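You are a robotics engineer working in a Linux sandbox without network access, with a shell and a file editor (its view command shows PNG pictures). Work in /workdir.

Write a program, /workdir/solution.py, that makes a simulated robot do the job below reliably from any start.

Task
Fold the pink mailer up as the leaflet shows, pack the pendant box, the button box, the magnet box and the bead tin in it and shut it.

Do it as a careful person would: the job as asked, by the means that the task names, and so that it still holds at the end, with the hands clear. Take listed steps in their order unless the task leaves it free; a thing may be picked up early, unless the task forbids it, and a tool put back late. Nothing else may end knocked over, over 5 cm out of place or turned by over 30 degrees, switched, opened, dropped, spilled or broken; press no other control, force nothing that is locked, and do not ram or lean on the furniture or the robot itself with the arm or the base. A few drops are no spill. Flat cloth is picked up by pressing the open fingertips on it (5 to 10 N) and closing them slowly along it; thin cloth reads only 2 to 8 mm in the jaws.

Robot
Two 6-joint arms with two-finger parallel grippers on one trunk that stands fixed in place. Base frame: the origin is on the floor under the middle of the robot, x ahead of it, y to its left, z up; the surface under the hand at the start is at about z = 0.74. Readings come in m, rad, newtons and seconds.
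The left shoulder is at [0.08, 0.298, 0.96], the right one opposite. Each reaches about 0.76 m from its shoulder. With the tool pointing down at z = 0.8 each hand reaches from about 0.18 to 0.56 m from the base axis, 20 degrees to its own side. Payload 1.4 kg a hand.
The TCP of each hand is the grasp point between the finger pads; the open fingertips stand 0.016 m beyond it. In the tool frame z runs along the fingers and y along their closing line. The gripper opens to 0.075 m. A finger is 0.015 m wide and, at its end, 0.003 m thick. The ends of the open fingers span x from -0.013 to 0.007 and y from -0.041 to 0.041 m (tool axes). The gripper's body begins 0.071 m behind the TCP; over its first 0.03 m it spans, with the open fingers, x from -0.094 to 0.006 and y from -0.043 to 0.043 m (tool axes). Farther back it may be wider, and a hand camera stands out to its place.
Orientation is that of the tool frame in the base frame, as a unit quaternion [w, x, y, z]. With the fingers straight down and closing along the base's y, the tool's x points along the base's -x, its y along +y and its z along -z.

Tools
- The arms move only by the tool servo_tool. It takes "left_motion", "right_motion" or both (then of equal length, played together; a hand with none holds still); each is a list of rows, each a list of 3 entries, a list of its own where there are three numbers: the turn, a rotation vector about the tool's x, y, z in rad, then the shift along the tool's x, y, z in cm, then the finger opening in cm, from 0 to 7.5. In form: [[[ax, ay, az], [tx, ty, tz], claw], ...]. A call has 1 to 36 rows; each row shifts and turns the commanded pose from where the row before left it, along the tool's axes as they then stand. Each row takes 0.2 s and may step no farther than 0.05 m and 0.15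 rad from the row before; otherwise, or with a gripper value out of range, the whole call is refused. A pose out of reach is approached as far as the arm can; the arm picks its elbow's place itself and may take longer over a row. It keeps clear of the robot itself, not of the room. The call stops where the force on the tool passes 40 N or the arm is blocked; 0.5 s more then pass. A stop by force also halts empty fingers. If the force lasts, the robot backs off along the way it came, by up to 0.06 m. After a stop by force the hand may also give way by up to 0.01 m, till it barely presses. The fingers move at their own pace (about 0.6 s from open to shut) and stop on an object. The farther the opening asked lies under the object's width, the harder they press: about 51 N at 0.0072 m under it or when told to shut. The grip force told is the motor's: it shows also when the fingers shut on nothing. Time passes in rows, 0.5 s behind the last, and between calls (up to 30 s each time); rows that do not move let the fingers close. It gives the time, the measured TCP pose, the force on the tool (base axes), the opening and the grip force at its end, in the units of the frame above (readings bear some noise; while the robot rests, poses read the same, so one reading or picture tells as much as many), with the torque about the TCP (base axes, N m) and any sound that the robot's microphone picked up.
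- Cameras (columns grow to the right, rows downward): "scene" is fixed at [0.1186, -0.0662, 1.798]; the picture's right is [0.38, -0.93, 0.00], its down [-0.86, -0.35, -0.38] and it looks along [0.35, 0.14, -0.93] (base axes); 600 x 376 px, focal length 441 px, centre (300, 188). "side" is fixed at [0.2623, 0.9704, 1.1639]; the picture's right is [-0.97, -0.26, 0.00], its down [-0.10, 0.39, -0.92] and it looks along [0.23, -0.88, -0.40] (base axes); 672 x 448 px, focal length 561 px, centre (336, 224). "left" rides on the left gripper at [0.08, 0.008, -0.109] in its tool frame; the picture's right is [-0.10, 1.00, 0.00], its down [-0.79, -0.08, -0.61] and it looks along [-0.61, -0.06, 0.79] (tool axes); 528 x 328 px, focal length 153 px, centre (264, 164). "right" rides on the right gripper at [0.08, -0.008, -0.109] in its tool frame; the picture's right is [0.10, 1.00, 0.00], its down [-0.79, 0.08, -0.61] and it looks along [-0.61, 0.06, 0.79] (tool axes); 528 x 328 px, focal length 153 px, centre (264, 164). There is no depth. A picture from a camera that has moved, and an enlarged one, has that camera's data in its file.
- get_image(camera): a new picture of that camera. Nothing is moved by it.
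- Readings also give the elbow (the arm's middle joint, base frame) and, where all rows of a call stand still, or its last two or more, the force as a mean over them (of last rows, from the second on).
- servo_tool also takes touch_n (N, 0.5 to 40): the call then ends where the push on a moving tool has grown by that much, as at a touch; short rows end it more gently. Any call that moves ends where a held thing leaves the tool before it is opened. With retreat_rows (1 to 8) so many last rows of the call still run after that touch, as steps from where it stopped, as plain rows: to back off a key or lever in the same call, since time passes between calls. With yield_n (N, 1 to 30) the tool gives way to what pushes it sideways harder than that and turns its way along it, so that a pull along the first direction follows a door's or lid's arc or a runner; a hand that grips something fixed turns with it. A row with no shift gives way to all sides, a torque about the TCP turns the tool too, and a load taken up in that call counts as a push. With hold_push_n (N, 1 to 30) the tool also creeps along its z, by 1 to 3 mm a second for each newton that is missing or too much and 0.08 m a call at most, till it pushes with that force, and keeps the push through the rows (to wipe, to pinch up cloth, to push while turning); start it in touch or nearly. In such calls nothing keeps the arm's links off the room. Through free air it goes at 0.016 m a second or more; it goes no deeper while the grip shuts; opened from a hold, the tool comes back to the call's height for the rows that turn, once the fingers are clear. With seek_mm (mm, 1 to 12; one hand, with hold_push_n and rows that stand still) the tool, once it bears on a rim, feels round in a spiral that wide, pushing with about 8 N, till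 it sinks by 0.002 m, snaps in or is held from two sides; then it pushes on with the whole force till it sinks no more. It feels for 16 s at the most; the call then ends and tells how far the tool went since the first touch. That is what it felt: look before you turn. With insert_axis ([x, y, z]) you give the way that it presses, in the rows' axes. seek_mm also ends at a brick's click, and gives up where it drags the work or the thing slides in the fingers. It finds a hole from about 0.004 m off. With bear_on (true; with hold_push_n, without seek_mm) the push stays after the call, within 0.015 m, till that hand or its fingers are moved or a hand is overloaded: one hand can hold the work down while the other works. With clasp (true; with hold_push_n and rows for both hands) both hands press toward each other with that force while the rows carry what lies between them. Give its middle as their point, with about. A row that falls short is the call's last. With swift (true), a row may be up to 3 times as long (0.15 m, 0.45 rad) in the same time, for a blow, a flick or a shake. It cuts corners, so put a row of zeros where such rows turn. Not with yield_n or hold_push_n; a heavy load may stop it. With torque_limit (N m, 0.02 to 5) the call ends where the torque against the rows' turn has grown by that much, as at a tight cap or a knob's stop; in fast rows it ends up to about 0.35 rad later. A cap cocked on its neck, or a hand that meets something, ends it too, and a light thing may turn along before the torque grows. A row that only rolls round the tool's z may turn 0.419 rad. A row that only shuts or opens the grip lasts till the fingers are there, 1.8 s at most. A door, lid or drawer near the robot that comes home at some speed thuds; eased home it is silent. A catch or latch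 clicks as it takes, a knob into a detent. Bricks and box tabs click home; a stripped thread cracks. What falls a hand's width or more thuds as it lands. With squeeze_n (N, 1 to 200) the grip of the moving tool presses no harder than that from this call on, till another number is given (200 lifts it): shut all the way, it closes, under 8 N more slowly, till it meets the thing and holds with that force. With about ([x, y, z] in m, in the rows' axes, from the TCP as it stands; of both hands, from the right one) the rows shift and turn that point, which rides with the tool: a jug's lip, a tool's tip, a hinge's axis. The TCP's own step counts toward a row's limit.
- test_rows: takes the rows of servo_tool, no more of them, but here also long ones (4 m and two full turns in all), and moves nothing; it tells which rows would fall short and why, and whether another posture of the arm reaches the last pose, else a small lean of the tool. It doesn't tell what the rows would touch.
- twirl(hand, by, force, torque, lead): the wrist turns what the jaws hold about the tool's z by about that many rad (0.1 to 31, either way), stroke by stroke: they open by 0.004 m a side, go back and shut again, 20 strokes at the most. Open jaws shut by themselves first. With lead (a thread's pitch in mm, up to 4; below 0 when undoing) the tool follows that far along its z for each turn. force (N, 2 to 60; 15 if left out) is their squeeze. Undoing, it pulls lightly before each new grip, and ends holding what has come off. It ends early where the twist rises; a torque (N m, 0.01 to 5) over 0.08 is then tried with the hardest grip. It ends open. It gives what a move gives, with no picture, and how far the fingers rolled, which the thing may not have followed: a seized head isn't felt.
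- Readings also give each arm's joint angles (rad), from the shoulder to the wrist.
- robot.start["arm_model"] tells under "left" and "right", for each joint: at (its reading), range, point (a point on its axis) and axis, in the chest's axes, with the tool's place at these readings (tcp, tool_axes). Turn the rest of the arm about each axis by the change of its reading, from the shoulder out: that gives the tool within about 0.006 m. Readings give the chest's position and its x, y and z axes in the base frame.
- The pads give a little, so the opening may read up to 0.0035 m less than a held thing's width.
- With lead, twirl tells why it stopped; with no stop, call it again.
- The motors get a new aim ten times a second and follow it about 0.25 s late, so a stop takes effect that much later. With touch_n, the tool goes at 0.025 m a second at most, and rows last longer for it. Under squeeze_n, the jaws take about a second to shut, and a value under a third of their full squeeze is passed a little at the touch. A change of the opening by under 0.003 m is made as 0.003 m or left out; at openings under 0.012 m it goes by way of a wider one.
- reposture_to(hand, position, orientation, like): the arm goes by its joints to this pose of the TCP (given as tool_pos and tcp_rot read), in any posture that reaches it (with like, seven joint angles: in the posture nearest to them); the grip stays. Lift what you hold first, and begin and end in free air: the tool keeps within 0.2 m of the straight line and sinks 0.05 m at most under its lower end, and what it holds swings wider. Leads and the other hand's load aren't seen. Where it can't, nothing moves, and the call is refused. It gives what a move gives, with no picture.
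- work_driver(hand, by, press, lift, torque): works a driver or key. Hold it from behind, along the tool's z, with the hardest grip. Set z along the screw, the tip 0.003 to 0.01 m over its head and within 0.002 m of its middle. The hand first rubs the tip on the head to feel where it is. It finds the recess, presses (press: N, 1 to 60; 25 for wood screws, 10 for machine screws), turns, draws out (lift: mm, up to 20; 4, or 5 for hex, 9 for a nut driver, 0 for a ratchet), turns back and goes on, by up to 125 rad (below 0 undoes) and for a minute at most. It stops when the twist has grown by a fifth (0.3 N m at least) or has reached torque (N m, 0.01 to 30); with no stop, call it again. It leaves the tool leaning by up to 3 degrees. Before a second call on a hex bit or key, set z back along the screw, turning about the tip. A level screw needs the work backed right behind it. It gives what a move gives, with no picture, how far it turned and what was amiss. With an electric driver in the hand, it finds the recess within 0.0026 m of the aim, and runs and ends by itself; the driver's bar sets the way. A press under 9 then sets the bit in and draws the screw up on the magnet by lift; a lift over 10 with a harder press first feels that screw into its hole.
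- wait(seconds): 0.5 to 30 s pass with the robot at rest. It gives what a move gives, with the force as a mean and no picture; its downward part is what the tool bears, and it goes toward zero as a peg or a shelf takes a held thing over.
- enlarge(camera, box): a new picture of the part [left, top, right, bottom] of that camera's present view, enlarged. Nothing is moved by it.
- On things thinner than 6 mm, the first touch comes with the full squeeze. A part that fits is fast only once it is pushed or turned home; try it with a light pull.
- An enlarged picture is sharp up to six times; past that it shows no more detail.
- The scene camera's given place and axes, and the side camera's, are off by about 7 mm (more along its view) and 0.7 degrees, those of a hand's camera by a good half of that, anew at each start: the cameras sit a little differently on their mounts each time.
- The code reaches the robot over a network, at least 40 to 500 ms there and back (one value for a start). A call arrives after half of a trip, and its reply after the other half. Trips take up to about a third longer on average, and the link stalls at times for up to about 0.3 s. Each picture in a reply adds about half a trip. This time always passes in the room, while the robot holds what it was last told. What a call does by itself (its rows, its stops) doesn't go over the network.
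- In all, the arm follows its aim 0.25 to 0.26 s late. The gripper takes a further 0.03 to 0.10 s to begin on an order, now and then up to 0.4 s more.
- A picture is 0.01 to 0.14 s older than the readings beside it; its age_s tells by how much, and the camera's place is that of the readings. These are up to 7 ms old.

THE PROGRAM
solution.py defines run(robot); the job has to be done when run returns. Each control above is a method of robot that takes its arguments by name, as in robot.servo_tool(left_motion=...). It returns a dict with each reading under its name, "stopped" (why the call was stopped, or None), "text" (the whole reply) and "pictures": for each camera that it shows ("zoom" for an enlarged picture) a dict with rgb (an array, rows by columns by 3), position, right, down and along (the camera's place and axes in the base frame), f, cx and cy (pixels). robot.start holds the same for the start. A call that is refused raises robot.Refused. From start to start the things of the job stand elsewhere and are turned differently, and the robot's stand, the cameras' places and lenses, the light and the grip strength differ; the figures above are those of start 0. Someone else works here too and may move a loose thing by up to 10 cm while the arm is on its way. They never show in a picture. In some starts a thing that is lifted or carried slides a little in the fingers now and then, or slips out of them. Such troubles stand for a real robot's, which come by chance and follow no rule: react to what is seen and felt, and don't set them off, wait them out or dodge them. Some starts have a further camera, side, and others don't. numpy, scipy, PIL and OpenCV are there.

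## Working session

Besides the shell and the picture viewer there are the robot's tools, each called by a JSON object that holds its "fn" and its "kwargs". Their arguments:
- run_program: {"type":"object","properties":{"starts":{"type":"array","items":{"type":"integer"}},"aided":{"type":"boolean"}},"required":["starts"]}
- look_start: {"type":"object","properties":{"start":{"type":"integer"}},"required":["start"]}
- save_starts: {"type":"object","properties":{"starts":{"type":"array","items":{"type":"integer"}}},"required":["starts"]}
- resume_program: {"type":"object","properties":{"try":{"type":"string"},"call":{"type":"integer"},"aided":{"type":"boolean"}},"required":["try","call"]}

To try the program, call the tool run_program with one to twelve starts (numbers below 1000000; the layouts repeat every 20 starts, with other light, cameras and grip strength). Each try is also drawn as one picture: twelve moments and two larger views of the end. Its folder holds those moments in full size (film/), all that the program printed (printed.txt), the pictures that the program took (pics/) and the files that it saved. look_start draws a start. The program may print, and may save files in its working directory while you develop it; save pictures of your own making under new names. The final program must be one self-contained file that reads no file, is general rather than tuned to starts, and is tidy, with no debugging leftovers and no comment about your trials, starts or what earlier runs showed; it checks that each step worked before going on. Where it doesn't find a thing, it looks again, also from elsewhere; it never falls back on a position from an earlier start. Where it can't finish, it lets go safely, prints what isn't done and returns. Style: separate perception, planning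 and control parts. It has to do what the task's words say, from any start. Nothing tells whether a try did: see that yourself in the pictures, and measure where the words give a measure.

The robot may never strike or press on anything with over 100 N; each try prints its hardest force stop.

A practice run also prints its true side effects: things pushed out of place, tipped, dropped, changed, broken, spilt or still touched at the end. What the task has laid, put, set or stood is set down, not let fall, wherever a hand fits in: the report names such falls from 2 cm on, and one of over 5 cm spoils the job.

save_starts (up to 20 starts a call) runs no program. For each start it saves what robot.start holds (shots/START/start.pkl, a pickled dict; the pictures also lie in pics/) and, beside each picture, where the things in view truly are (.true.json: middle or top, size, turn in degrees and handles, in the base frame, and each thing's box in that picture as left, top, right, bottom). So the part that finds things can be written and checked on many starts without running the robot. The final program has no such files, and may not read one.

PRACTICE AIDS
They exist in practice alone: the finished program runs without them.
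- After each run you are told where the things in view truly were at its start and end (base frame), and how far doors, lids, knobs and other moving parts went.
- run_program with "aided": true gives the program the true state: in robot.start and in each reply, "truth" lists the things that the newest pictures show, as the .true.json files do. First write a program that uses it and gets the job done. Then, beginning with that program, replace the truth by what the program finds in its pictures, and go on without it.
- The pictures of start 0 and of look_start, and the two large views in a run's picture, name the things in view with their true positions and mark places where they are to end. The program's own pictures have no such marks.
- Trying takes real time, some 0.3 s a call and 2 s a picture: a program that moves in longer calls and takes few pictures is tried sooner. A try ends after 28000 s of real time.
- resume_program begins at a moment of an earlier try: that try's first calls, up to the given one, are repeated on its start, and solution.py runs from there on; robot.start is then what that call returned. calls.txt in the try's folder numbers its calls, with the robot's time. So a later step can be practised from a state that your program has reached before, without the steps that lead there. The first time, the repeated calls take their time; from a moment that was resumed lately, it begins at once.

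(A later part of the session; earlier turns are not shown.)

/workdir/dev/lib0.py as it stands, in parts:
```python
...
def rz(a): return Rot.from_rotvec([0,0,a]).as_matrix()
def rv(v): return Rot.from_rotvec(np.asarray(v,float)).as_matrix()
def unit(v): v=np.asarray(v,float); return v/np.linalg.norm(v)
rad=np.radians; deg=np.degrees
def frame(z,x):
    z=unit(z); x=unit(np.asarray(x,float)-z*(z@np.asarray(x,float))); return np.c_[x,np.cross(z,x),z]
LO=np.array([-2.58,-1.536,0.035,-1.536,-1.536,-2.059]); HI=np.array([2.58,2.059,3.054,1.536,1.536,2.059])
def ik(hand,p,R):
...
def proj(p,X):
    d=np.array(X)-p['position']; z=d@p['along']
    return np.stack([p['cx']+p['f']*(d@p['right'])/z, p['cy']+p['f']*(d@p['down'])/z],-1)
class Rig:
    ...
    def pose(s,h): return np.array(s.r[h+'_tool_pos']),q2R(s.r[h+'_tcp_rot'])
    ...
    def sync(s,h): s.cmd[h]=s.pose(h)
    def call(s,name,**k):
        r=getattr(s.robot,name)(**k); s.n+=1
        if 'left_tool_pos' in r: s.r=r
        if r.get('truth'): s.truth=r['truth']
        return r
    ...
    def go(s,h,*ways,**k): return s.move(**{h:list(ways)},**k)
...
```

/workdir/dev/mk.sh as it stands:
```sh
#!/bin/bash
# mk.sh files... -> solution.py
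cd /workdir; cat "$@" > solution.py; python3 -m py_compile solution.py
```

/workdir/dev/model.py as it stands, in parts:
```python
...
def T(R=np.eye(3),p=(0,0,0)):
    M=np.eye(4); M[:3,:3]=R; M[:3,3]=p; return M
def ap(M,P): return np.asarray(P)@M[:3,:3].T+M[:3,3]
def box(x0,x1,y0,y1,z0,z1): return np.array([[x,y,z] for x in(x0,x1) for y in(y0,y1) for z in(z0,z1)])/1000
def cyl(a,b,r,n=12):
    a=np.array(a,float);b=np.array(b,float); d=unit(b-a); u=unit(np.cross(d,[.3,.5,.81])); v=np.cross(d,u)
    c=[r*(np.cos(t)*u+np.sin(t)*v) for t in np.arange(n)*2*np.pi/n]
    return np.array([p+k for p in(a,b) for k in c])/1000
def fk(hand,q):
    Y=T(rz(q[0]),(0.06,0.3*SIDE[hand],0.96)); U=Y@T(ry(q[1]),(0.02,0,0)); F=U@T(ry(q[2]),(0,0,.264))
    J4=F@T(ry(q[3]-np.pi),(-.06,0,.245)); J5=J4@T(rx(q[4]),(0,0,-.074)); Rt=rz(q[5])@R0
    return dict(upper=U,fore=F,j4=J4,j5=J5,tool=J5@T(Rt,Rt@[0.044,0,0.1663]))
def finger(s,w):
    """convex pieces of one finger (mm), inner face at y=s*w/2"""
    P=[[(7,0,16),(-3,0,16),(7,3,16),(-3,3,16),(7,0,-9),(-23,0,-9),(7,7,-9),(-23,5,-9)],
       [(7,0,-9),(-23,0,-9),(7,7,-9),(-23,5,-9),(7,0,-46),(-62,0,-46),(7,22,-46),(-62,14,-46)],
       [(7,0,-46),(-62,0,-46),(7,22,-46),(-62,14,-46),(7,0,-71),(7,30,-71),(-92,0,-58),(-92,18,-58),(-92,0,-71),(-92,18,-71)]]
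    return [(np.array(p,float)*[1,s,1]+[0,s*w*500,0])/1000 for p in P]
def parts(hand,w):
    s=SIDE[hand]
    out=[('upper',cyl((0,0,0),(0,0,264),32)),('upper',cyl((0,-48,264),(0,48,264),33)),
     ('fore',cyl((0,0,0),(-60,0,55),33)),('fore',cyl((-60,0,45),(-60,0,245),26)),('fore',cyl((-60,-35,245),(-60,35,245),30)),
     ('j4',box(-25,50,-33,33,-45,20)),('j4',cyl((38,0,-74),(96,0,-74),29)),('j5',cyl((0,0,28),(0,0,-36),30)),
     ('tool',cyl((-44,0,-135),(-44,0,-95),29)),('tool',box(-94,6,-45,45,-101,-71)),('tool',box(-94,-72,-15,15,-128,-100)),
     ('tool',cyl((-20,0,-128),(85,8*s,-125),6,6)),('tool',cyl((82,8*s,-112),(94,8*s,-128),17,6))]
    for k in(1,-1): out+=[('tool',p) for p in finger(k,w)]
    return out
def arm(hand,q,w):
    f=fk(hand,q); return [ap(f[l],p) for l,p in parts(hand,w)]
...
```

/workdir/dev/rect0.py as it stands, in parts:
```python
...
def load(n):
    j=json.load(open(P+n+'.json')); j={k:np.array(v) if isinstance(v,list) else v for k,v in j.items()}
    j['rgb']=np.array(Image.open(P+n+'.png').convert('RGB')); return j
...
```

View /workdir/pics/m.png

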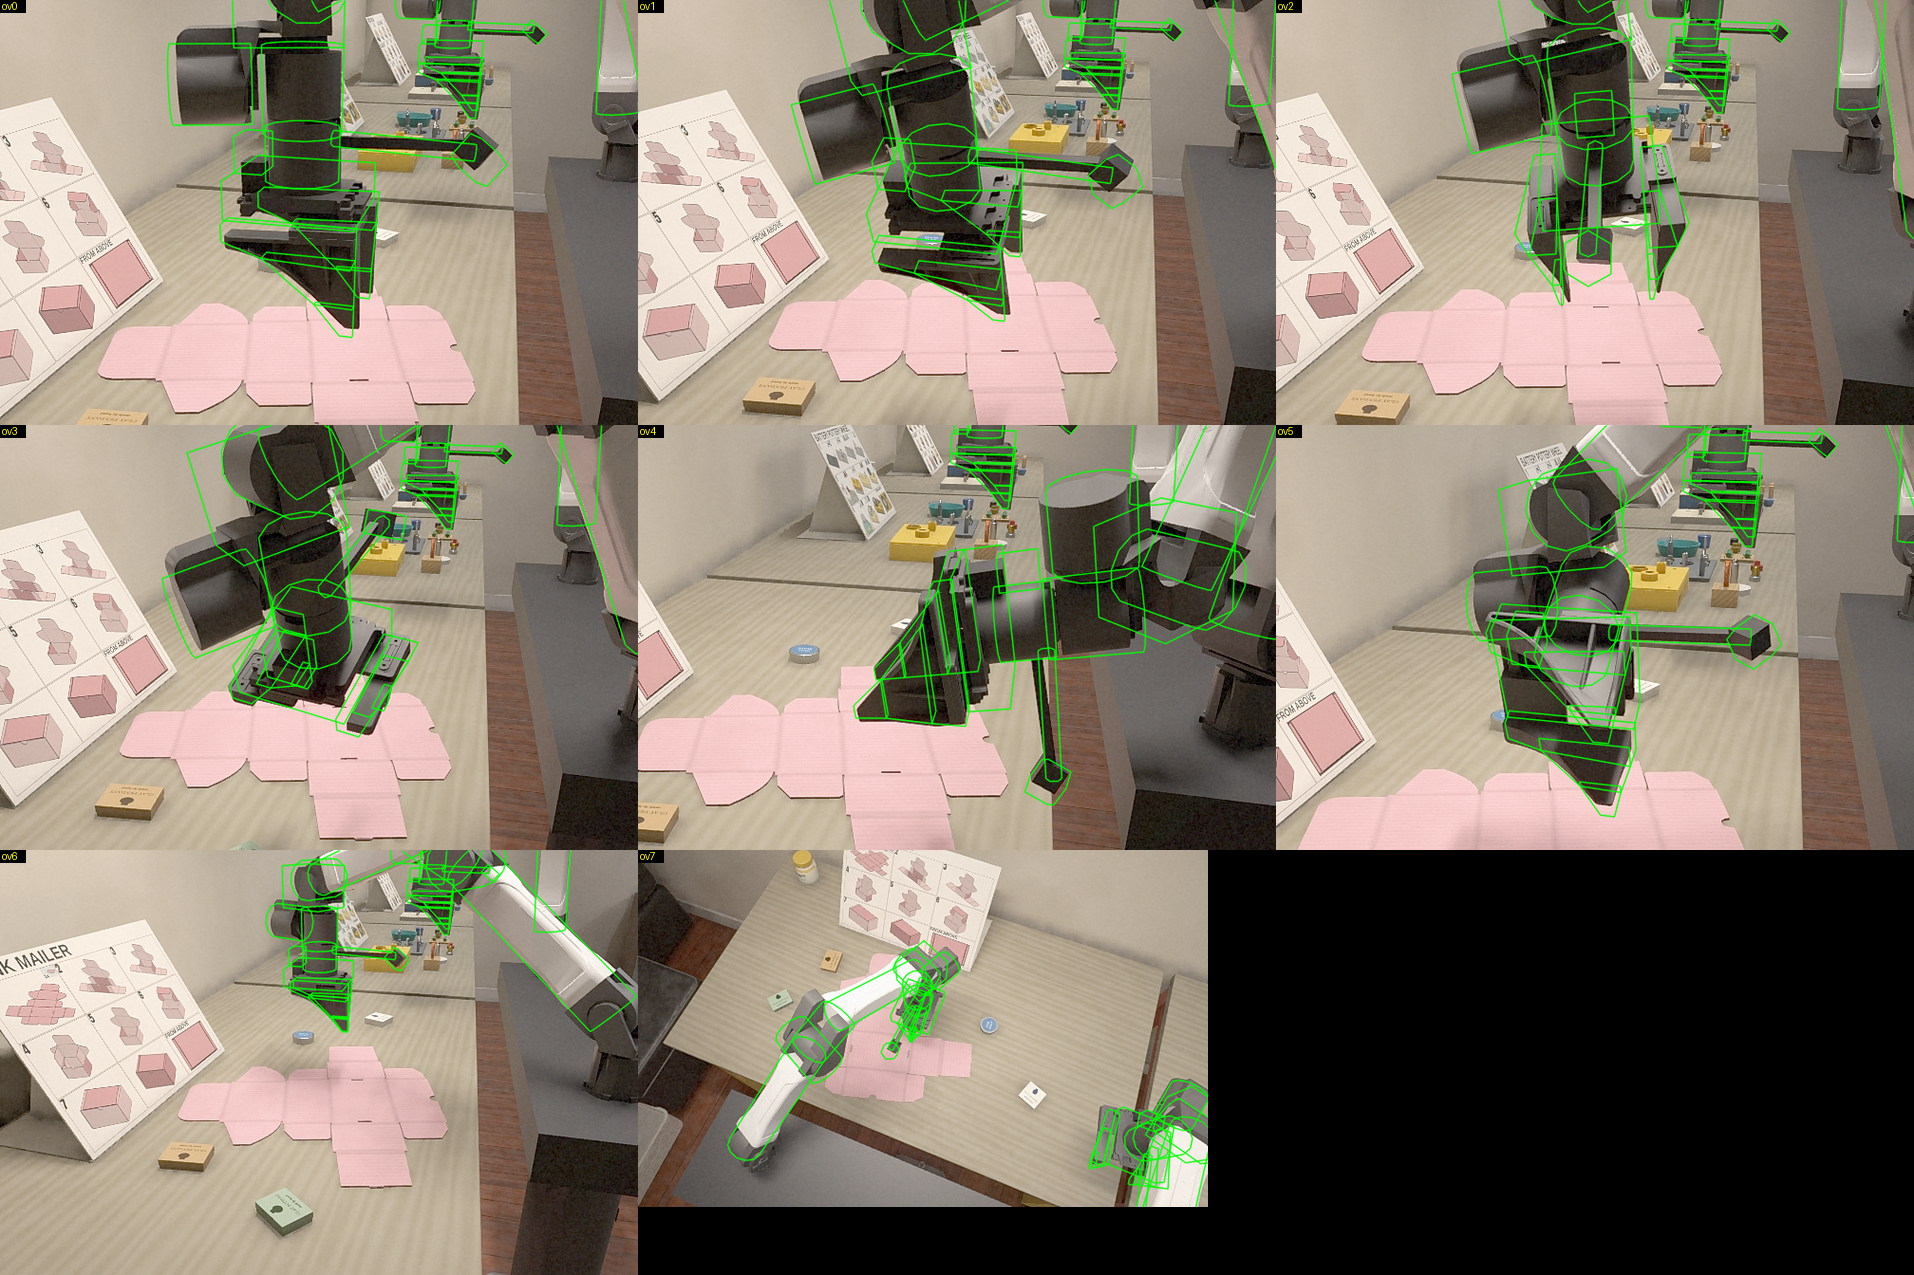

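```bash
cd /workdir; python3 - <<'EOF'
import re
s=open('dev/model.py').read()
s=s.replace("('j4',box(-25,50,-33,33,-45,20)),('j4',cyl((38,0,-74),(96,0,-74),29))","('j4',cyl((0,-33,0),(0,33,0),29)),('j4',box(0,50,-25,25,-50,-25)),('j4',cyl((38,0,-74),(92,0,-74),29))")
s=s.replace("('tool',box(-94,6,-45,45,-101,-71)),('tool',box(-94,-72,-15,15,-128,-100))","('tool',box(-90,6,-45,45,-88,-71)),('tool',box(-90,-72,-15,15,-110,-88))")
s=s.replace("cyl((-44,0,-135),(-44,0,-95),29)","cyl((-44,0,-135),(-44,0,-88),29)").replace("cyl((82,8*s,-112),(94,8*s,-128),17,6)","cyl((82,8*s,-112),(94,8*s,-128),14,6)")
s+='''
from scipy import ndimage
class Solid:
    """signed distance grid and surface points of a set of convex pieces"""
    def __init__(s,polys,h=.002,pad=.05,step=.006):
        A=np.vstack(polys); s.lo=A.min(0)-pad; s.h=h; n=np.ceil((A.max(0)+pad-s.lo)/h).astype(int)+1
        G=np.stack(np.meshgrid(*[s.lo[i]+h*np.arange(n[i]) for i in range(3)],indexing='ij'),-1).astype(np.float32)
        d=np.full(n,1.,np.float32); pts=[]
        for p in polys:
            H=ConvexHull(p); E=np.unique(H.equations.round(6),axis=0).astype(np.float32); dd=np.full(n,-1.,np.float32)
            for e in E: dd=np.maximum(dd,G@e[:3]+e[3])
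            d=np.minimum(d,dd)
            for t in p[H.simplices]:
                k=int(np.ceil(max(np.linalg.norm(t[i]-t[i-1]) for i in range(3))/step*1.5))
                pts+=[(t[0]*i+t[1]*j+t[2]*(k-i-j))/k for i in range(k+1) for j in range(k+1-i)]
        e=ndimage.distance_transform_edt(d>h/2)*h; s.d=np.where(d>3*h,np.maximum(d,e),d).astype(np.float32); s.pad=pad
        pts=np.vstack([A,np.array(pts)]); pts=pts[s.sd(pts)>-.0015]
        _,i=np.unique(np.round(pts/step).astype(int),axis=0,return_index=True); s.P=np.vstack([A,pts[i]]); s.c=(A.min(0)+A.max(0))/2; s.r=np.linalg.norm(A-s.c,axis=1).max()
    def sd(s,P): return np.minimum(ndimage.map_coordinates(s.d,((P-s.lo)/s.h).T,order=1,cval=s.pad),s.pad)
def _solids():
    f='/tmp/solids.pkl'
    if os.path.exists(f) and os.path.getmtime(f)>os.path.getmtime('/workdir/dev/model.py'): return pickle.load(open(f,'rb'))
    P=parts('left',0)[:-6]; S={k:Solid([p for l,p in P if l==k],h=.003 if k in('upper','fore') else .002) for k in('upper','fore','j4','j5','tool')}
    S['toolR']=Solid([p for l,p in parts('right',0)[:-6] if l=='tool'])
    S['f+']=Solid(finger(1,0),h=.0015,step=.003); S['f-']=Solid(finger(-1,0),h=.0015,step=.003)
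    pickle.dump(S,open(f,'wb')); return S
_S=None
def bodies(hand,q,w):
    global _S
    if _S is None: _S=_solids()
    f=fk(hand,q); o=[(k,_S[k+'R' if k=='tool' and hand=='right' else k],f[k]) for k in('upper','fore','j4','j5','tool')]
    return o+[('f+',_S['f+'],f['tool']@T(p=(0,w/2,0))),('f-',_S['f-'],f['tool']@T(p=(0,-w/2,0)))]
def dist(A,B):
    best=(.05,None,None)
    for na,a,Ta in A:
        for nb,b,Tb in B:
            if np.linalg.norm(ap(Ta,a.c)-ap(Tb,b.c))-a.r-b.r>best[0]: continue
            d=b.sd(ap(np.linalg.inv(Tb)@Ta,a.P)).min() if len(a.P)<len(b.P) else a.sd(ap(np.linalg.inv(Ta)@Tb,b.P)).min()
            if d<best[0]: best=(float(d),na,nb)
    return best
def gap(L,R):
    return dist(bodies('left',ik('left',L[0],L[1])[0],L[2]),bodies('right',ik('right',R[0],R[1])[0],R[2]))
'''
open('dev/model.py','w').write(s)
EOF
cat > dev/gen_or.py <<'EOF'
from model import *
rng=np.random.default_rng(0); out=[]; t=time.time()
def rp(h):
    while 1:
        p=np.array([rng.uniform(.28,.48),SIDE[h]*rng.uniform(-.04,.1),rng.uniform(.76,.86)])
        z=unit([rng.uniform(-.3,.8),-SIDE[h]*rng.uniform(-.3,1.5),-1]); a=rng.uniform(-np.pi,np.pi)
        R=frame(z,(np.cos(a),np.sin(a),0))
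        if ik(h,p,R)[1]>.15 and ik(h,p+[0,SIDE[h]*.15,0],R)[1]>.1: return p,R,rng.choice([0,.04,.075])
while len(out)<400:
    L,R=rp('left'),rp('right'); sh=lambda X,h,d:(X[0]+[0,SIDE[h]*d,0],X[1],X[2])
    if gap(L,R)[0]>-.002: continue
    lo,hi=0,.15
    for i in range(7):
        m=(lo+hi)/2
        if gap(sh(L,'left',m),sh(R,'right',m))[0]>.04: hi=m
        else: lo=m
    out.append((L,R,hi))
pickle.dump(out,open('/workdir/dev/or_in.pkl','wb')); print(time.time()-t)
EOF
cd dev; python3 gen_or.py; cd ..
cat > dev/e4.py <<'EOF'
def run(robot):
    st=int(re.search(r'start(\d+)',os.getcwd()).group(1))//20
    g=Rig(robot); D=pickle.load(open('/workdir/dev/or_in.pkl','rb'))[st::2]; out=[]
    for L,R,hi in D:
        args={}; ds=[.15,hi]+list(hi-.0012*np.arange(1,35))
        for h,X in(('left',L),('right',R)):
            seq=[g.cmd[h]]+[(X[0]+[0,SIDE[h]*d,0],X[1]) for d in ds]
            args[h+'_motion']=[[Rot.from_matrix(a[1].T@b[1]).as_rotvec().tolist(),(100*a[1].T@(b[0]-a[0])).tolist(),float(X[2]*100)] for a,b in zip(seq,seq[1:])]
        try: t=robot.test_rows(**args)['text']
        except robot.Refused as e: t='REF '+str(e)
        out.append((L,R,ds,t)); pickle.dump(out,open('out.pkl','wb'))
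EOF
dev/mk.sh dev/lib0.py dev/e4.py
```

```text
9.8976309299469
```

{"fn": "run_program", "kwargs": {"starts": [16,36]}}

```text
start 16: the program ran to its end; ended at 69 s after 200 calls; force stops 0; side effects: none; picture: runs/016_start16/film.png
truly, at the start (base frame, m): pink mailer middle [0.384, 0.004, 0.741], turned -94.0 degrees; pendant box middle [0.564, 0.199, 0.748], turned 64.0 degrees; pink mailer inside top [0.388, 0.003, 0.743], turned -94.0 degrees; button box middle [0.535, 0.317, 0.748], turned 130.0 degrees; magnet box middle [0.49, -0.245, 0.748], turned 169.0 degrees; bead tin middle [0.35, -0.351, 0.748], turned 58.0 degrees; pink mailer left inner wall middle [0.396, 0.208, 0.741], turned to 0.0 degrees (shut 90.0, open 0.0); pink mailer left wall top middle [0.394, 0.167, 0.741], turned to 0.0 degrees (shut 90.0, open 0.0); pink mailer right inner wall middle [0.371, -0.201, 0.741], turned to 0.0 degrees (shut 90.0, open 0.0); pink mailer left front ear middle [0.302, 0.112, 0.741], turned to -0.0 degrees (shut 90.0, open 0.0); pink mailer left outer wall middle [0.391, 0.125, 0.741], turned to -0.0 degrees (shut 90.0, open 0.0); pink mailer right wall top middle [0.374, -0.16, 0.741], turned to 0.0 degrees (shut 90.0, open 0.0)
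truly, at the end (base frame, m): pink mailer middle [0.384, 0.004, 0.741], turned -94.0 degrees; pendant box middle [0.564, 0.199, 0.748], turned 64.0 degrees; pink mailer inside top [0.388, 0.003, 0.743], turned -94.0 degrees; button box middle [0.535, 0.317, 0.748], turned 130.0 degrees; magnet box middle [0.49, -0.245, 0.748], turned 169.0 degrees; bead tin middle [0.35, -0.351, 0.748], turned 58.0 degrees; pink mailer left inner wall middle [0.396, 0.208, 0.741], turned to 0.0 degrees (shut 90.0, open 0.0); pink mailer left wall top middle [0.394, 0.167, 0.741], turned to 0.0 degrees (shut 90.0, open 0.0); pink mailer right inner wall middle [0.371, -0.201, 0.741], turned to 0.0 degrees (shut 90.0, open 0.0); pink mailer left front ear middle [0.302, 0.112, 0.741], turned to -0.0 degrees (shut 90.0, open 0.0); pink mailer left outer wall middle [0.391, 0.125, 0.741], turned to -0.0 degrees (shut 90.0, open 0.0); pink mailer right wall top middle [0.374, -0.16, 0.741], turned to 0.0 degrees (shut 90.0, open 0.0)
truly, parts that move: pink mailer left inner wall turns from 90 (shut) to 0 (open) degrees: 0 at the start, 0 to 0 on the way, 0 at the end; pink mailer left wall top turns from 90 (shut) to 0 (open) degrees: 0 at the start, 0 to 0 on the way, 0 at the end; pink mailer right inner wall turns from 90 (shut) to 0 (open) degrees: 0 at the start, 0 to 0 on the way, 0 at the end; pink mailer left front ear turns from 90 (shut) to 0 (open) degrees: -0 at the start, -0 to -0 on the way, -0 at the end; pink mailer left outer wall turns from 90 (shut) to 0 (open) degrees: -0 at the start, -0 to -0 on the way, -0 at the end; pink mailer right wall top turns from 90 (shut) to 0 (open) degrees: 0 at the start, 0 to 0 on the way, 0 at the end

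start 36: the program ran to its end; ended at 24 s after 200 calls; force stops 0; side effects: none; picture: runs/016_start36/film.png
truly, at the start (base frame, m): pink mailer middle [0.384, 0.004, 0.741], turned -94.0 degrees; pendant box middle [0.564, 0.199, 0.748], turned 64.0 degrees; pink mailer inside top [0.388, 0.003, 0.743], turned -94.0 degrees; button box middle [0.535, 0.317, 0.748], turned 130.0 degrees; magnet box middle [0.49, -0.245, 0.748], turned 169.0 degrees; bead tin middle [0.35, -0.351, 0.748], turned 58.0 degrees; pink mailer left front ear middle [0.302, 0.112, 0.741], turned to -0.0 degrees (shut 90.0, open 0.0); pink mailer right front ear middle [0.289, -0.094, 0.741], turned to -0.0 degrees (shut 90.0, open 0.0); pink mailer right outer wall middle [0.376, -0.118, 0.741], turned to -0.0 degrees (shut 90.0, open 0.0); pink mailer right wall top middle [0.374, -0.16, 0.741], turned to 0.0 degrees (shut 90.0, open 0.0); pink mailer left outer wall middle [0.391, 0.125, 0.741], turned to -0.0 degrees (shut 90.0, open 0.0); pink mailer front wall middle [0.294, 0.009, 0.741], turned to -0.0 degrees (shut 90.0, open 0.0); pink mailer right inner wall middle [0.371, -0.201, 0.741], turned to 0.0 degrees (shut 90.0, open 0.0); pink mailer left wall top middle [0.394, 0.167, 0.741], turned to 0.0 degrees (shut 90.0, open 0.0); pink mailer left inner wall middle [0.396, 0.208, 0.741], turned to 0.0 degrees (shut 90.0, open 0.0); pink mailer right back ear middle [0.466, -0.104, 0.741], turned to 0.0 degrees (shut 90.0, open 0.0)
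truly, at the end (base frame, m): pink mailer middle [0.384, 0.004, 0.741], turned -94.0 degrees; pendant box middle [0.564, 0.199, 0.748], turned 64.0 degrees; pink mailer inside top [0.388, 0.003, 0.743], turned -94.0 degrees; button box middle [0.535, 0.317, 0.748], turned 130.0 degrees; magnet box middle [0.49, -0.245, 0.748], turned 169.0 degrees; bead tin middle [0.35, -0.351, 0.748], turned 58.0 degrees; pink mailer left front ear middle [0.302, 0.112, 0.741], turned to -0.0 degrees (shut 90.0, open 0.0); pink mailer right front ear middle [0.289, -0.094, 0.741], turned to -0.0 degrees (shut 90.0, open 0.0); pink mailer right outer wall middle [0.376, -0.118, 0.741], turned to -0.0 degrees (shut 90.0, open 0.0); pink mailer right wall top middle [0.374, -0.16, 0.741], turned to 0.0 degrees (shut 90.0, open 0.0); pink mailer left outer wall middle [0.391, 0.125, 0.741], turned to -0.0 degrees (shut 90.0, open 0.0); pink mailer front wall middle [0.294, 0.009, 0.741], turned to -0.0 degrees (shut 90.0, open 0.0); pink mailer right inner wall middle [0.371, -0.201, 0.741], turned to 0.0 degrees (shut 90.0, open 0.0); pink mailer left wall top middle [0.394, 0.167, 0.741], turned to 0.0 degrees (shut 90.0, open 0.0); pink mailer left inner wall middle [0.396, 0.208, 0.741], turned to 0.0 degrees (shut 90.0, open 0.0); pink mailer right back ear middle [0.466, -0.104, 0.741], turned to 0.0 degrees (shut 90.0, open 0.0)
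truly, parts that move: pink mailer left front ear turns from 90 (shut) to 0 (open) degrees: -0 at the start, -0 to -0 on the way, -0 at the end; pink mailer right front ear turns from 90 (shut) to 0 (open) degrees: -0 at the start, -0 to -0 on the way, -0 at the end; pink mailer right outer wall turns from 90 (shut) to 0 (open) degrees: -0 at the start, -0 to -0 on the way, -0 at the end; pink mailer right wall top turns from 90 (shut) to 0 (open) degrees: 0 at the start, 0 to 0 on the way, 0 at the end; pink mailer left outer wall turns from 90 (shut) to 0 (open) degrees: -0 at the start, -0 to -0 on the way, -0 at the end; pink mailer front wall turns from 90 (shut) to 0 (open) degrees: -0 at the start, -0 to -0 on the way, -0 at the end; pink mailer right inner wall turns from 90 (shut) to 0 (open) degrees: 0 at the start, 0 to 0 on the way, 0 at the end; pink mailer left wall top turns from 90 (shut) to 0 (open) degrees: 0 at the start, 0 to 0 on the way, 0 at the end
```

```bash
cd /workdir/dev; cat > an_or.py <<'EOF'
from model import *
import collections
D=sum([pickle.load(open('../runs/016_start%d/out.pkl'%s,'rb')) for s in(16,36)],[])
res=collections.defaultdict(list); other=collections.Counter()
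for L,R,ds,t in D:
    m=re.findall(r'\(row (\d+): ([^;]*);',t)
    if not m: other['none '+t[:40]]+=1; continue
    k,why=min((int(a),b) for a,b in m)
    if 'other arm' not in why or k<3: other[why[:40]+' %d'%(k<3)]+=1; continue
    d=ds[k-1]; sh=lambda X,h:(X[0]+[0,SIDE[h]*d,0],X[1],X[2])
    g=gap(sh(L,'left'),sh(R,'right')); res[tuple(sorted(x[0] if x[0]=='f' and x!='fore' else x for x in g[1:]))].append(g[0]*1000)
print(other)
for k,v in res.items(): print(k,len(v),np.percentile(v,[0,10,50,90,100]).round(0))
EOF
python3 an_or.py
```

```text
Counter({'none every row is in reach': 391, "the arm would meet the robot's body 1": 7, 'the arm would meet the other arm 1': 2})
```

```bash
cd /workdir/dev; cat > gen_or.py <<'EOF'
from model import *
rng=np.random.default_rng(0); out=[]; t=time.time()
def rp(h):
    while 1:
        p=np.array([rng.uniform(.28,.48),SIDE[h]*rng.uniform(-.04,.1),rng.uniform(.86,.92)])
        z=unit([rng.uniform(-.3,.8),-SIDE[h]*rng.uniform(-.3,1.5),-1]); a=rng.uniform(-np.pi,np.pi)
        R=frame(z,(np.cos(a),np.sin(a),0))
        if ik(h,p,R)[1]>.15 and ik(h,p+[0,SIDE[h]*.2,0],R)[1]>.1: return p,R,rng.choice([0,.04,.075])
for n in range(16):
    R=rp('right'); o=[]; tries=0
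    while len(o)<22 and tries<500:
        tries+=1
        L=rp('left'); sh=lambda X,h,d:(X[0]+[0,SIDE[h]*d,0],X[1],X[2])
        if gap(L,R)[0]>-.002: continue
        lo,hi=0,.25
        for i in range(7):
            m=(lo+hi)/2
            if gap(sh(L,'left',m),R)[0]>.04: hi=m
            else: lo=m
        o.append((L,hi))
    out.append((R,o))
pickle.dump(out,open('/workdir/dev/or_in.pkl','wb')); print(time.time()-t)
EOF
python3 gen_or.py; cd ..
cat > dev/e4.py <<'EOF'
def run(robot):
    g=Rig(robot); D=pickle.load(open('/workdir/dev/or_in.pkl','rb')); out=[]
    for R,o in D:
        try: r=g.call('reposture_to',hand='right',position=R[0].tolist(),orientation=Rot.from_matrix(R[1]).as_quat()[[3,0,1,2]].tolist())
        except robot.Refused as e: continue
        g.sync('right'); g.go('right',R); R=g.pose('right')+(R[2],)
        for L,hi in o:
            ds=[.25,hi]+list(hi-.002*np.arange(1,35))
            seq=[g.cmd['left']]+[(L[0]+[0,d,0],L[1]) for d in ds]
            rows=[[Rot.from_matrix(a[1].T@b[1]).as_rotvec().tolist(),(100*a[1].T@(b[0]-a[0])).tolist(),float(L[2]*100)] for a,b in zip(seq,seq[1:])]
            try: t=robot.test_rows(left_motion=rows)['text']
            except robot.Refused as e: t='REF '+str(e)
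            out.append((L,R,ds,t))
        pickle.dump(out,open('out.pkl','wb'))
EOF
dev/mk.sh dev/lib0.py dev/e4.py
```

```text
7.912438631057739
```

{"fn": "run_program", "kwargs": {"starts": [36], "aided": true}}

```text
start 36: the program ran to its end; ended at 50 s after 254 calls; force stops 0; side effects: none; picture: runs/017_start36/film.png
truly, at the start (base frame, m): pink mailer middle [0.384, 0.004, 0.741], turned -94.0 degrees; pendant box middle [0.564, 0.199, 0.748], turned 64.0 degrees; pink mailer inside top [0.388, 0.003, 0.743], turned -94.0 degrees; button box middle [0.535, 0.317, 0.748], turned 130.0 degrees; magnet box middle [0.49, -0.245, 0.748], turned 169.0 degrees; bead tin middle [0.35, -0.351, 0.748], turned 58.0 degrees; pink mailer left front ear middle [0.302, 0.112, 0.741], turned to -0.0 degrees (shut 90.0, open 0.0); pink mailer right front ear middle [0.289, -0.094, 0.741], turned to -0.0 degrees (shut 90.0, open 0.0); pink mailer right outer wall middle [0.376, -0.118, 0.741], turned to -0.0 degrees (shut 90.0, open 0.0); pink mailer right wall top middle [0.374, -0.16, 0.741], turned to 0.0 degrees (shut 90.0, open 0.0); pink mailer left outer wall middle [0.391, 0.125, 0.741], turned to -0.0 degrees (shut 90.0, open 0.0); pink mailer front wall middle [0.294, 0.009, 0.741], turned to -0.0 degrees (shut 90.0, open 0.0); pink mailer right inner wall middle [0.371, -0.201, 0.741], turned to 0.0 degrees (shut 90.0, open 0.0); pink mailer left wall top middle [0.394, 0.167, 0.741], turned to 0.0 degrees (shut 90.0, open 0.0); pink mailer left inner wall middle [0.396, 0.208, 0.741], turned to 0.0 degrees (shut 90.0, open 0.0); pink mailer right back ear middle [0.466, -0.104, 0.741], turned to 0.0 degrees (shut 90.0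, open 0.0)
truly, at the end (base frame, m): pink mailer middle [0.384, 0.004, 0.741], turned -94.0 degrees; pendant box middle [0.564, 0.199, 0.748], turned 64.0 degrees; pink mailer inside top [0.388, 0.003, 0.743], turned -94.0 degrees; button box middle [0.535, 0.317, 0.748], turned 130.0 degrees; magnet box middle [0.49, -0.245, 0.748], turned 169.0 degrees; bead tin middle [0.35, -0.351, 0.748], turned 58.0 degrees; pink mailer front wall middle [0.294, 0.009, 0.741], turned to -0.0 degrees (shut 90.0, open 0.0); pink mailer back wall middle [0.474, -0.002, 0.741], turned to -0.0 degrees (shut 90.0, open 0.0); pink mailer left outer wall middle [0.391, 0.125, 0.741], turned to -0.0 degrees (shut 90.0, open 0.0); pink mailer right outer wall middle [0.376, -0.118, 0.741], turned to -0.0 degrees (shut 90.0, open 0.0); pink mailer left front ear middle [0.302, 0.112, 0.741], turned to -0.0 degrees (shut 90.0, open 0.0); pink mailer right front ear middle [0.289, -0.094, 0.741], turned to -0.0 degrees (shut 90.0, open 0.0); pink mailer left back ear middle [0.478, 0.101, 0.741], turned to 0.0 degrees (shut 90.0, open 0.0); pink mailer right back ear middle [0.466, -0.104, 0.741], turned to 0.0 degrees (shut 90.0, open 0.0); pink mailer left wall top middle [0.394, 0.167, 0.741], turned to 0.0 degrees (shut 90.0, open 0.0); pink mailer right wall top middle [0.374, -0.16, 0.741], turned to 0.0 degrees (shut 90.0, open 0.0)
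truly, parts that move: pink mailer left front ear turns from 90 (shut) to 0 (open) degrees: -0 at the start, -0 to -0 on the way, -0 at the end; pink mailer right front ear turns from 90 (shut) to 0 (open) degrees: -0 at the start, -0 to -0 on the way, -0 at the end; pink mailer right outer wall turns from 90 (shut) to 0 (open) degrees: -0 at the start, -0 to -0 on the way, -0 at the end; pink mailer right wall top turns from 90 (shut) to 0 (open) degrees: 0 at the start, 0 to 0 on the way, 0 at the end; pink mailer left outer wall turns from 90 (shut) to 0 (open) degrees: -0 at the start, -0 to -0 on the way, -0 at the end; pink mailer front wall turns from 90 (shut) to 0 (open) degrees: -0 at the start, -0 to -0 on the way, -0 at the end; pink mailer right inner wall turns from 90 (shut) to 0 (open) degrees: 0 at the start, 0 to 0 on the way, 0 at the end; pink mailer left wall top turns from 90 (shut) to 0 (open) degrees: 0 at the start, 0 to 0 on the way, 0 at the end
```

```bash
cd /workdir/dev; sed -i "s#^D=.*#D=pickle.load(open('../runs/017_start36/out.pkl','rb'))#; s#sh(R,'right')#R#" an_or.py; python3 an_or.py
```

```text
Counter({'none every row is in reach': 179, 'joint 6 at its end (1 is at the shoulder 1': 1})
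('f', 'f') 5 [-5. -5. -4. -0.  1.]
('j4', 'tool') 7 [-6. -1.  4.  6.  7.]
('fore', 'j4') 4 [ 3.  3.  5. 11. 13.]
('j4', 'j4') 11 [-3. -2.  1.  2.  3.]
('tool', 'tool') 3 [-8. -8. -7. -4. -3.]
('f', 'tool') 10 [-8. -8. -5. -1.  1.]
('f', 'j5') 2 [4. 4. 5. 5. 5.]
('f', 'j4') 4 [3. 3. 4. 6. 6.]
```

```bash
cd /workdir/dev; cat > /tmp/a.py <<'EOF'
import sys; sys.path.insert(0,'/workdir/dev')
from model import *
import collections
D=pickle.load(open('../runs/017_start36/out.pkl','rb'))
res=collections.defaultdict(list)
for L,R,ds,t in D:
    if 'every row' not in t: continue
    g=min(gap((L[0]+[0,d,0],L[1],L[2]),R) for d in ds[-1::-6][:3])
    res[tuple(sorted(x[0] if x[0]=='f' and x!='fore' else x for x in g[1:])) if g[1] else None].append(g[0]*1000)
for k,v in res.items(): print(k,len(v),np.percentile(v,[0,10,50,90,100]).round(0))
print([t for *_,t in D if 'other' in t][:3])
EOF
python3 /tmp/a.py
```

```text
('f', 'f') 103 [-11. -10.  -6.  -1.  15.]
('f', 'tool') 63 [-11. -10.  -8.   1.   8.]
('j4', 'j5') 1 [3. 3. 3. 3. 3.]
('tool', 'tool') 12 [-8. -8. -7. -3.  6.]
['left hand would fall short: row 34, 35, 36 (row 34: the arm would meet the other arm; short by 0.003 m and 0.0 rad; no clear posture reaches the last pose from here; it does with the tool turned by [-0.244, 0.035, -0.07] rad about the base axes)', 'left hand would fall short: row 27, 28, 29, 30, 31, 32, 33, 34, 35, 36 (row 27: the arm would meet the other arm; short by 0.003 m and 0.0 rad; no clear posture reaches the last pose from here; it does with the tool turned by [0.0, -0.244, -0.07] rad about the base axes)', 'left hand would fall short: row 22, 23, 24, 25, 26, 27, 28, 29, 30, 31, 32, 33, 34, 35, 36 (row 22: the arm would meet the other arm; short by 0.004 m and 0.0 rad; no clear posture reaches the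 last pose from here; it does with the tool turned by [-0.244, 0.052, -0.07] rad about the base axes)']
```

```bash
cd /workdir/dev; cat > card.py <<'EOF'
from model import *
def mir(P,sx=1,sy=1): return [(sx*x,sy*y) for x,y in P]
def sym(P): return P+mir(P,-1)[::-1]
def symy(P): return P+mir(P,1,-1)[::-1]
EAR=[(81,55),(123,55),(127,59),(127,110.5),(103,125),(81,127)]
WING=[(73,223.5),(140,198.5),(140,174.5),(127,160),(116.5,150),(98,138.5),(82,133),(73,131.5)]
# name: parent, hinge point, outward direction, outline
PAN={'B':(None,None,None,sym([(83.2,-51.5),(83.2,51.5)])),
 'FW':('B',(0,-51.5),(0,-1),sym([(80.5,-51.5),(80.5,-128.8)])),
 'BW':('B',(0,51.5),(0,1),sym([(80.5,51.5),(80.5,128.8)])),
 'L':('BW',(0,128.8),(0,1),sym([(72.7,128.8),(72.7,228)])),
 'TF':('L',(0,228),(0,1),sym([(67.5,228),(67.5,281),(66,289),(61.6,295),(55,299.5),(47.5,301)]))}
for n,s in(('L',-1),('R',1)):
    PAN[n+'FE']=('FW',(s*79.8,0),(s,0),mir(EAR,s,-1)); PAN[n+'BE']=('BW',(s*79.8,0),(s,0),mir(EAR,s))
    PAN[n+'LW']=('L',(s*72,0),(s,0),mir(WING,s))
    PAN[n+'OW']=('B',(s*83.2,0),(s,0),mir(symy([(83.2,53),(160.3,53)]),s))
    PAN[n+'WT']=(n+'OW',(s*160.3,0),(s,0),mir(symy([(160.3,53),(167.1,49)]),s))
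    PAN[n+'IW']=(n+'WT',(s*167.1,0),(s,0),mir(symy([(167.1,48.7),(241.5,46),(241.5,9),(245,9)]),s))
def frames(ang,T0=np.eye(4)):
    F={}
    for n,(par,p,d,_) in PAN.items():
        if par is None: F[n]=T0; continue
        R=rv(np.array([d[1],-d[0],0])*rad(ang.get(n,0))); c=np.array([p[0],p[1],1.5])/1000
        F[n]=F[par]@T(R,c-R@c)
    return F
def _grid(P,step=4):
    P=np.array(P,float); o=[a+(b-a)*t for a,b in zip(P,np.roll(P,-1,0)) for t in np.linspace(0,1,int(np.linalg.norm(b-a)/2)+2)]
    o+=[(x,y) for x in np.arange(P[:,0].min(),P[:,0].max(),step) for y in np.arange(P[:,1].min(),P[:,1].max(),step) if cv2.pointPolygonTest(P.astype(np.float32),(float(x),float(y)),False)>0]
    return np.c_[np.array(o),np.full(len(o),1.5)]/1000
GRID={n:_grid(v[3]) for n,v in PAN.items()}
def clear(B,F,only=None):
    """distance from the arm's bodies to each panel's surface"""
    o={}
    for n in (only or F):
        P=ap(F[n],GRID[n]); best=(.05,None)
        for k,s,Tb in B:
            Q=ap(np.linalg.inv(Tb),P); Q=Q[np.linalg.norm(Q-s.c,axis=1)<s.r+.05]
            if len(Q): best=min(best,(float(s.sd(Q).min())-.0015,k),key=lambda t:t[0])
        o[n]=best
    return o
def lowest(B): return min((float(ap(Tb,s.P)[:,2].min()),k) for k,s,Tb in B)
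def cam(pos,at,f=700,W=600,H=450,up=(0,0,1)):
    a=unit(np.array(at)-pos); r=unit(np.cross(a,up)); return dict(position=np.array(pos,float),along=a,right=r,down=np.cross(a,r),f=f,cx=W/2,cy=H/2,size=(H,W))
def render(c,arms,F,extra=()):
    H,W=c['size']; img=np.full((H,W,3),235,np.uint8); Z=np.full((H,W),1e9)
    tris=[]
    for polys,col in arms+list(extra):
        for p in polys: tris+=[(t,col) for t in p[ConvexHull(p).simplices]]
    for n,Tn in F.items():
        P=np.array(PAN[n][3],float); p=ap(Tn,np.r_[np.c_[P,np.zeros(len(P))],np.c_[P,np.full(len(P),3)]]/1000)
        tris+=[(t,(170,150,255) if n[-1]!='E' else (120,170,255)) for t in p[ConvexHull(p).simplices]]
    for t,col in tris:
        d=(t-c['position'])@c['along']
        if d.min()<.02: continue
        u=proj(c,t); x0,y0=np.maximum(np.floor(u.min(0)).astype(int),0); x1,y1=np.minimum(np.ceil(u.max(0)).astype(int)+1,(W,H))
        A=np.r_[u.T,np.ones((1,3))]
        if x1<=x0 or y1<=y0 or abs(np.linalg.det(A))<1e-6: continue
        X,Y=np.meshgrid(np.arange(x0,x1),np.arange(y0,y1)); b=np.stack([X,Y,np.ones_like(X)],-1)@np.linalg.inv(A).T
        z=1/np.maximum(b@(1/d),1e-9); m=(b.min(-1)>=-1e-6)&(z<Z[y0:y1,x0:x1])
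        nn=unit(np.cross(t[1]-t[0],t[2]-t[0])); Z[y0:y1,x0:x1][m]=z[m]
        img[y0:y1,x0:x1][m]=np.array(col)*(.45+.55*abs(nn@unit([.3,.5,.8])))
    e=(np.abs(np.diff(Z,axis=0,prepend=Z[:1]))>.006)|(np.abs(np.diff(Z,axis=1,prepend=Z[:,:1]))>.006); img[e]=30
    return img
def views(poses,F,which='fs',W=420,H=340):
    arms=[(arm(h,ik(h,p,R)[0],w),(230,170,120) if h=='left' else (130,220,130)) for h,(p,R,w) in poses.items()]
    c=F['B'][:3,3]+[0,0,.09]; V={'f':(-.9,0,.25),'s':(0,.9,.15),'r':(0,-.9,.15),'t':(-.02,0,1),'b':(.9,0,.3),'d':(-.6,.5,.5)}
    return np.hstack([render(cam(c+V[k],c,f=W*1.9,W=W,H=H),arms,F) for k in which])
def place(x,y,yaw=-90): return T(rz(rad(yaw)),(x,y,.74))
EOF
cat > /tmp/a.py <<'EOF'
import sys; sys.path.insert(0,'/workdir/dev')
from card import *
# reach: most backward tilt
for x in (.25,.3,.35,.4,.45,.5,.55):
    row=[]
    for y in (.15,.08,0,-.08):
        o=[]
        for d in ((-1,0),(0,1)):
            best=None
            for t in range(-40,91,2):
                R=frame((d[0]*np.sin(rad(t)),d[1]*np.sin(rad(t)),-np.cos(rad(t))),(-1,1,0))
                if ik('left',np.array([x,y,.745])-R@[0,0,.016],R)[1]>.03: best=t
            o.append(best)
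        row.append(o)
    print(x,row)
F=frames(dict(FW=90,BW=90,LFE=90,LBE=90,RFE=90,RBE=90,LOW=90,LWT=60,LIW=60,ROW=30),place(.38,0))
R=frame((0,0,-1),(-1,0,0))
t=time.time()
cv2.imwrite('/workdir/pics/m.png',views({'left':(np.array([.38,.06,.80]),R,0),'right':(np.array([.38,-.06,.76]),R,0.05)},F,'fstd')); print(time.time()-t)
EOF
python3 /tmp/a.py
```

```text
0.25 [[54, 58], [50, 46], [40, 32], [26, 16]]
0.3 [[46, 54], [40, 42], [32, 26], [14, 10]]
0.35 [[36, 50], [30, 36], [20, 20], [2, 2]]
0.4 [[26, 42], [20, 28], [10, 10], [-8, -8]]
0.45 [[16, 32], [10, 16], [-2, -2], [-20, -20]]
0.5 [[6, 14], [-2, -2], [-14, -20], [-30, -36]]
0.55 [[-6, -18], [-12, -32], [-24, None], [None, None]]
0.8756015300750732
```

View /workdir/pics/m.png

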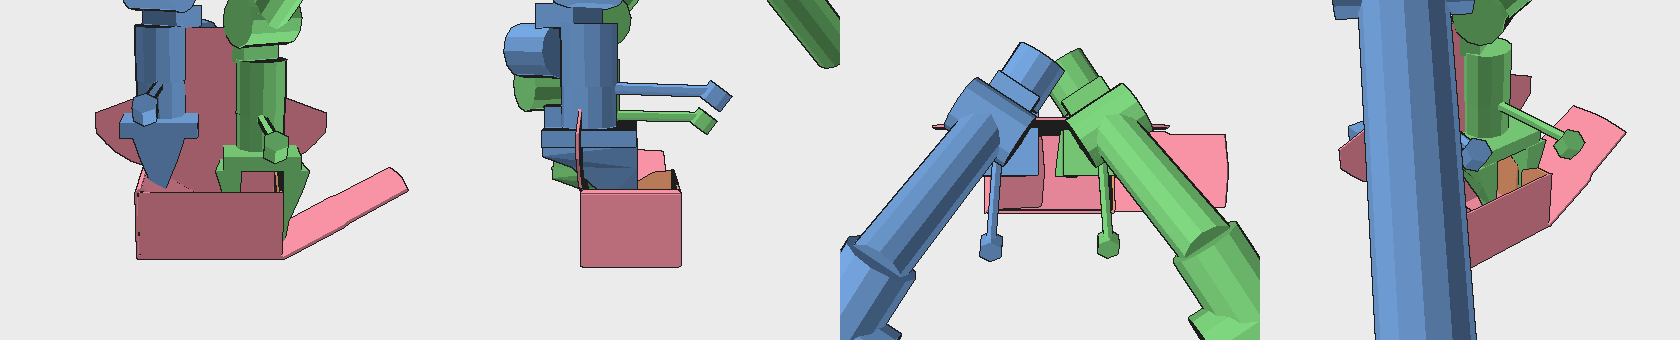

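```bash
cd /workdir/dev; cat >> card.py <<'EOF'
def pose(T0,X,z,x,w=0,f=0):
    """tool pose with the tip (of finger f=+-1, or the middle) at X (mm, mailer frame)"""
    R=frame(T0[:3,:3]@np.array(z,float),T0[:3,:3]@np.array(x,float))
    return ap(T0,np.array(X)/1000)-R@[.002,f*w/2,.016],R,w
def check(tag,F,**P):
    o=tag; B={}
    for h,(p,R,w) in P.items():
        q,m=ik(h,p,R); B[h]=bodies(h,q,w); c=clear(B[h],F); lo=lowest([b for b in B[h] if b[0] not in('f+','f-')])
        o+=' | %s ik %.2f(J%d) low %.0f %s'%(h[0],m,np.argmin(np.minimum(q-LO,HI-q))+1,(lo[0]-.74)*1000,' '.join('%s:%s=%.0f'%(n,v[1],v[0]*1000) for n,v in c.items() if v[0]<.008))
    if len(B)==2: d=dist(B['left'],B['right']); o+=' | gap %.0f %s %s'%(d[0]*1000,d[1],d[2])
    print(o)
EOF
cat > /tmp/a.py <<'EOF'
import sys; sys.path.insert(0,'/workdir/dev')
from card import *
T0=place(.384,.004,-94)
H=pose(T0,(30,35,3),(-.6,0,-1),(0,-1,0),0)
for a in (0,20,50):
    t=np.tan(rad(7+a*.4))
    L=pose(T0,(-25,-51.5-77*np.cos(rad(a)),77*np.sin(rad(a))),(0,t,-1),(-1,0,0),.03,1)
    print(T0[:3,:3].T@L[1][:,1])
    check('a%d'%a,frames(dict(FW=a),T0),left=L,right=H)
H=pose(T0,(100,0,3),(-.6,0,-1),(0,-1,0),0)
for a in (50,90,130,170):
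    L=pose(T0,(-10,-51.5-65*np.cos(rad(a))-3*np.sin(rad(a)),1.5+65*np.sin(rad(a))-3*np.cos(rad(a))),(0,np.tan(rad(np.interp(a,[50,90,130,170],[70,60,30,10]))),-1),(-1,0,0),0)
    check('a%d'%a,frames(dict(FW=a),T0),left=L,right=H)
EOF
python3 /tmp/a.py
```

```text
[0.     0.9925 0.1219]
a0 | l ik 1.01(J3) low 79 FW:f+=-1 | r ik 1.06(J5) low 54 B:f-=-1 BW:f-=6 | gap 50 None None
[0.     0.9659 0.2588]
a20 | l ik 0.95(J3) low 95 FW:f+=-2 | r ik 1.06(J5) low 54 B:f-=-1 BW:f-=6 | gap 50 None None
[0.    0.891 0.454]
a50 | l ik 0.91(J3) low 109 FW:f+=-2 | r ik 1.06(J5) low 54 B:f-=-1 BW:f-=6 | gap 50 None None
a50 | l ik 0.39(J5) low 37 FW:f+=-0 | r ik 1.03(J5) low 54 ROW:f-=-1 | gap 50 None None
a90 | l ik 0.61(J5) low 71 FW:f+=1 | r ik 1.03(J5) low 54 ROW:f-=-1 | gap 50 None None
a130 | l ik 1.13(J5) low 106 FW:f+=1 | r ik 1.03(J5) low 54 RFE:f+=1 ROW:f-=-1 | gap 43 f+ tool
a170 | l ik 0.85(J4) low 94 FW:f+=1 | r ik 1.03(J5) low 54 RFE:f-=-3 ROW:f-=-1 | gap 22 f+ tool
```

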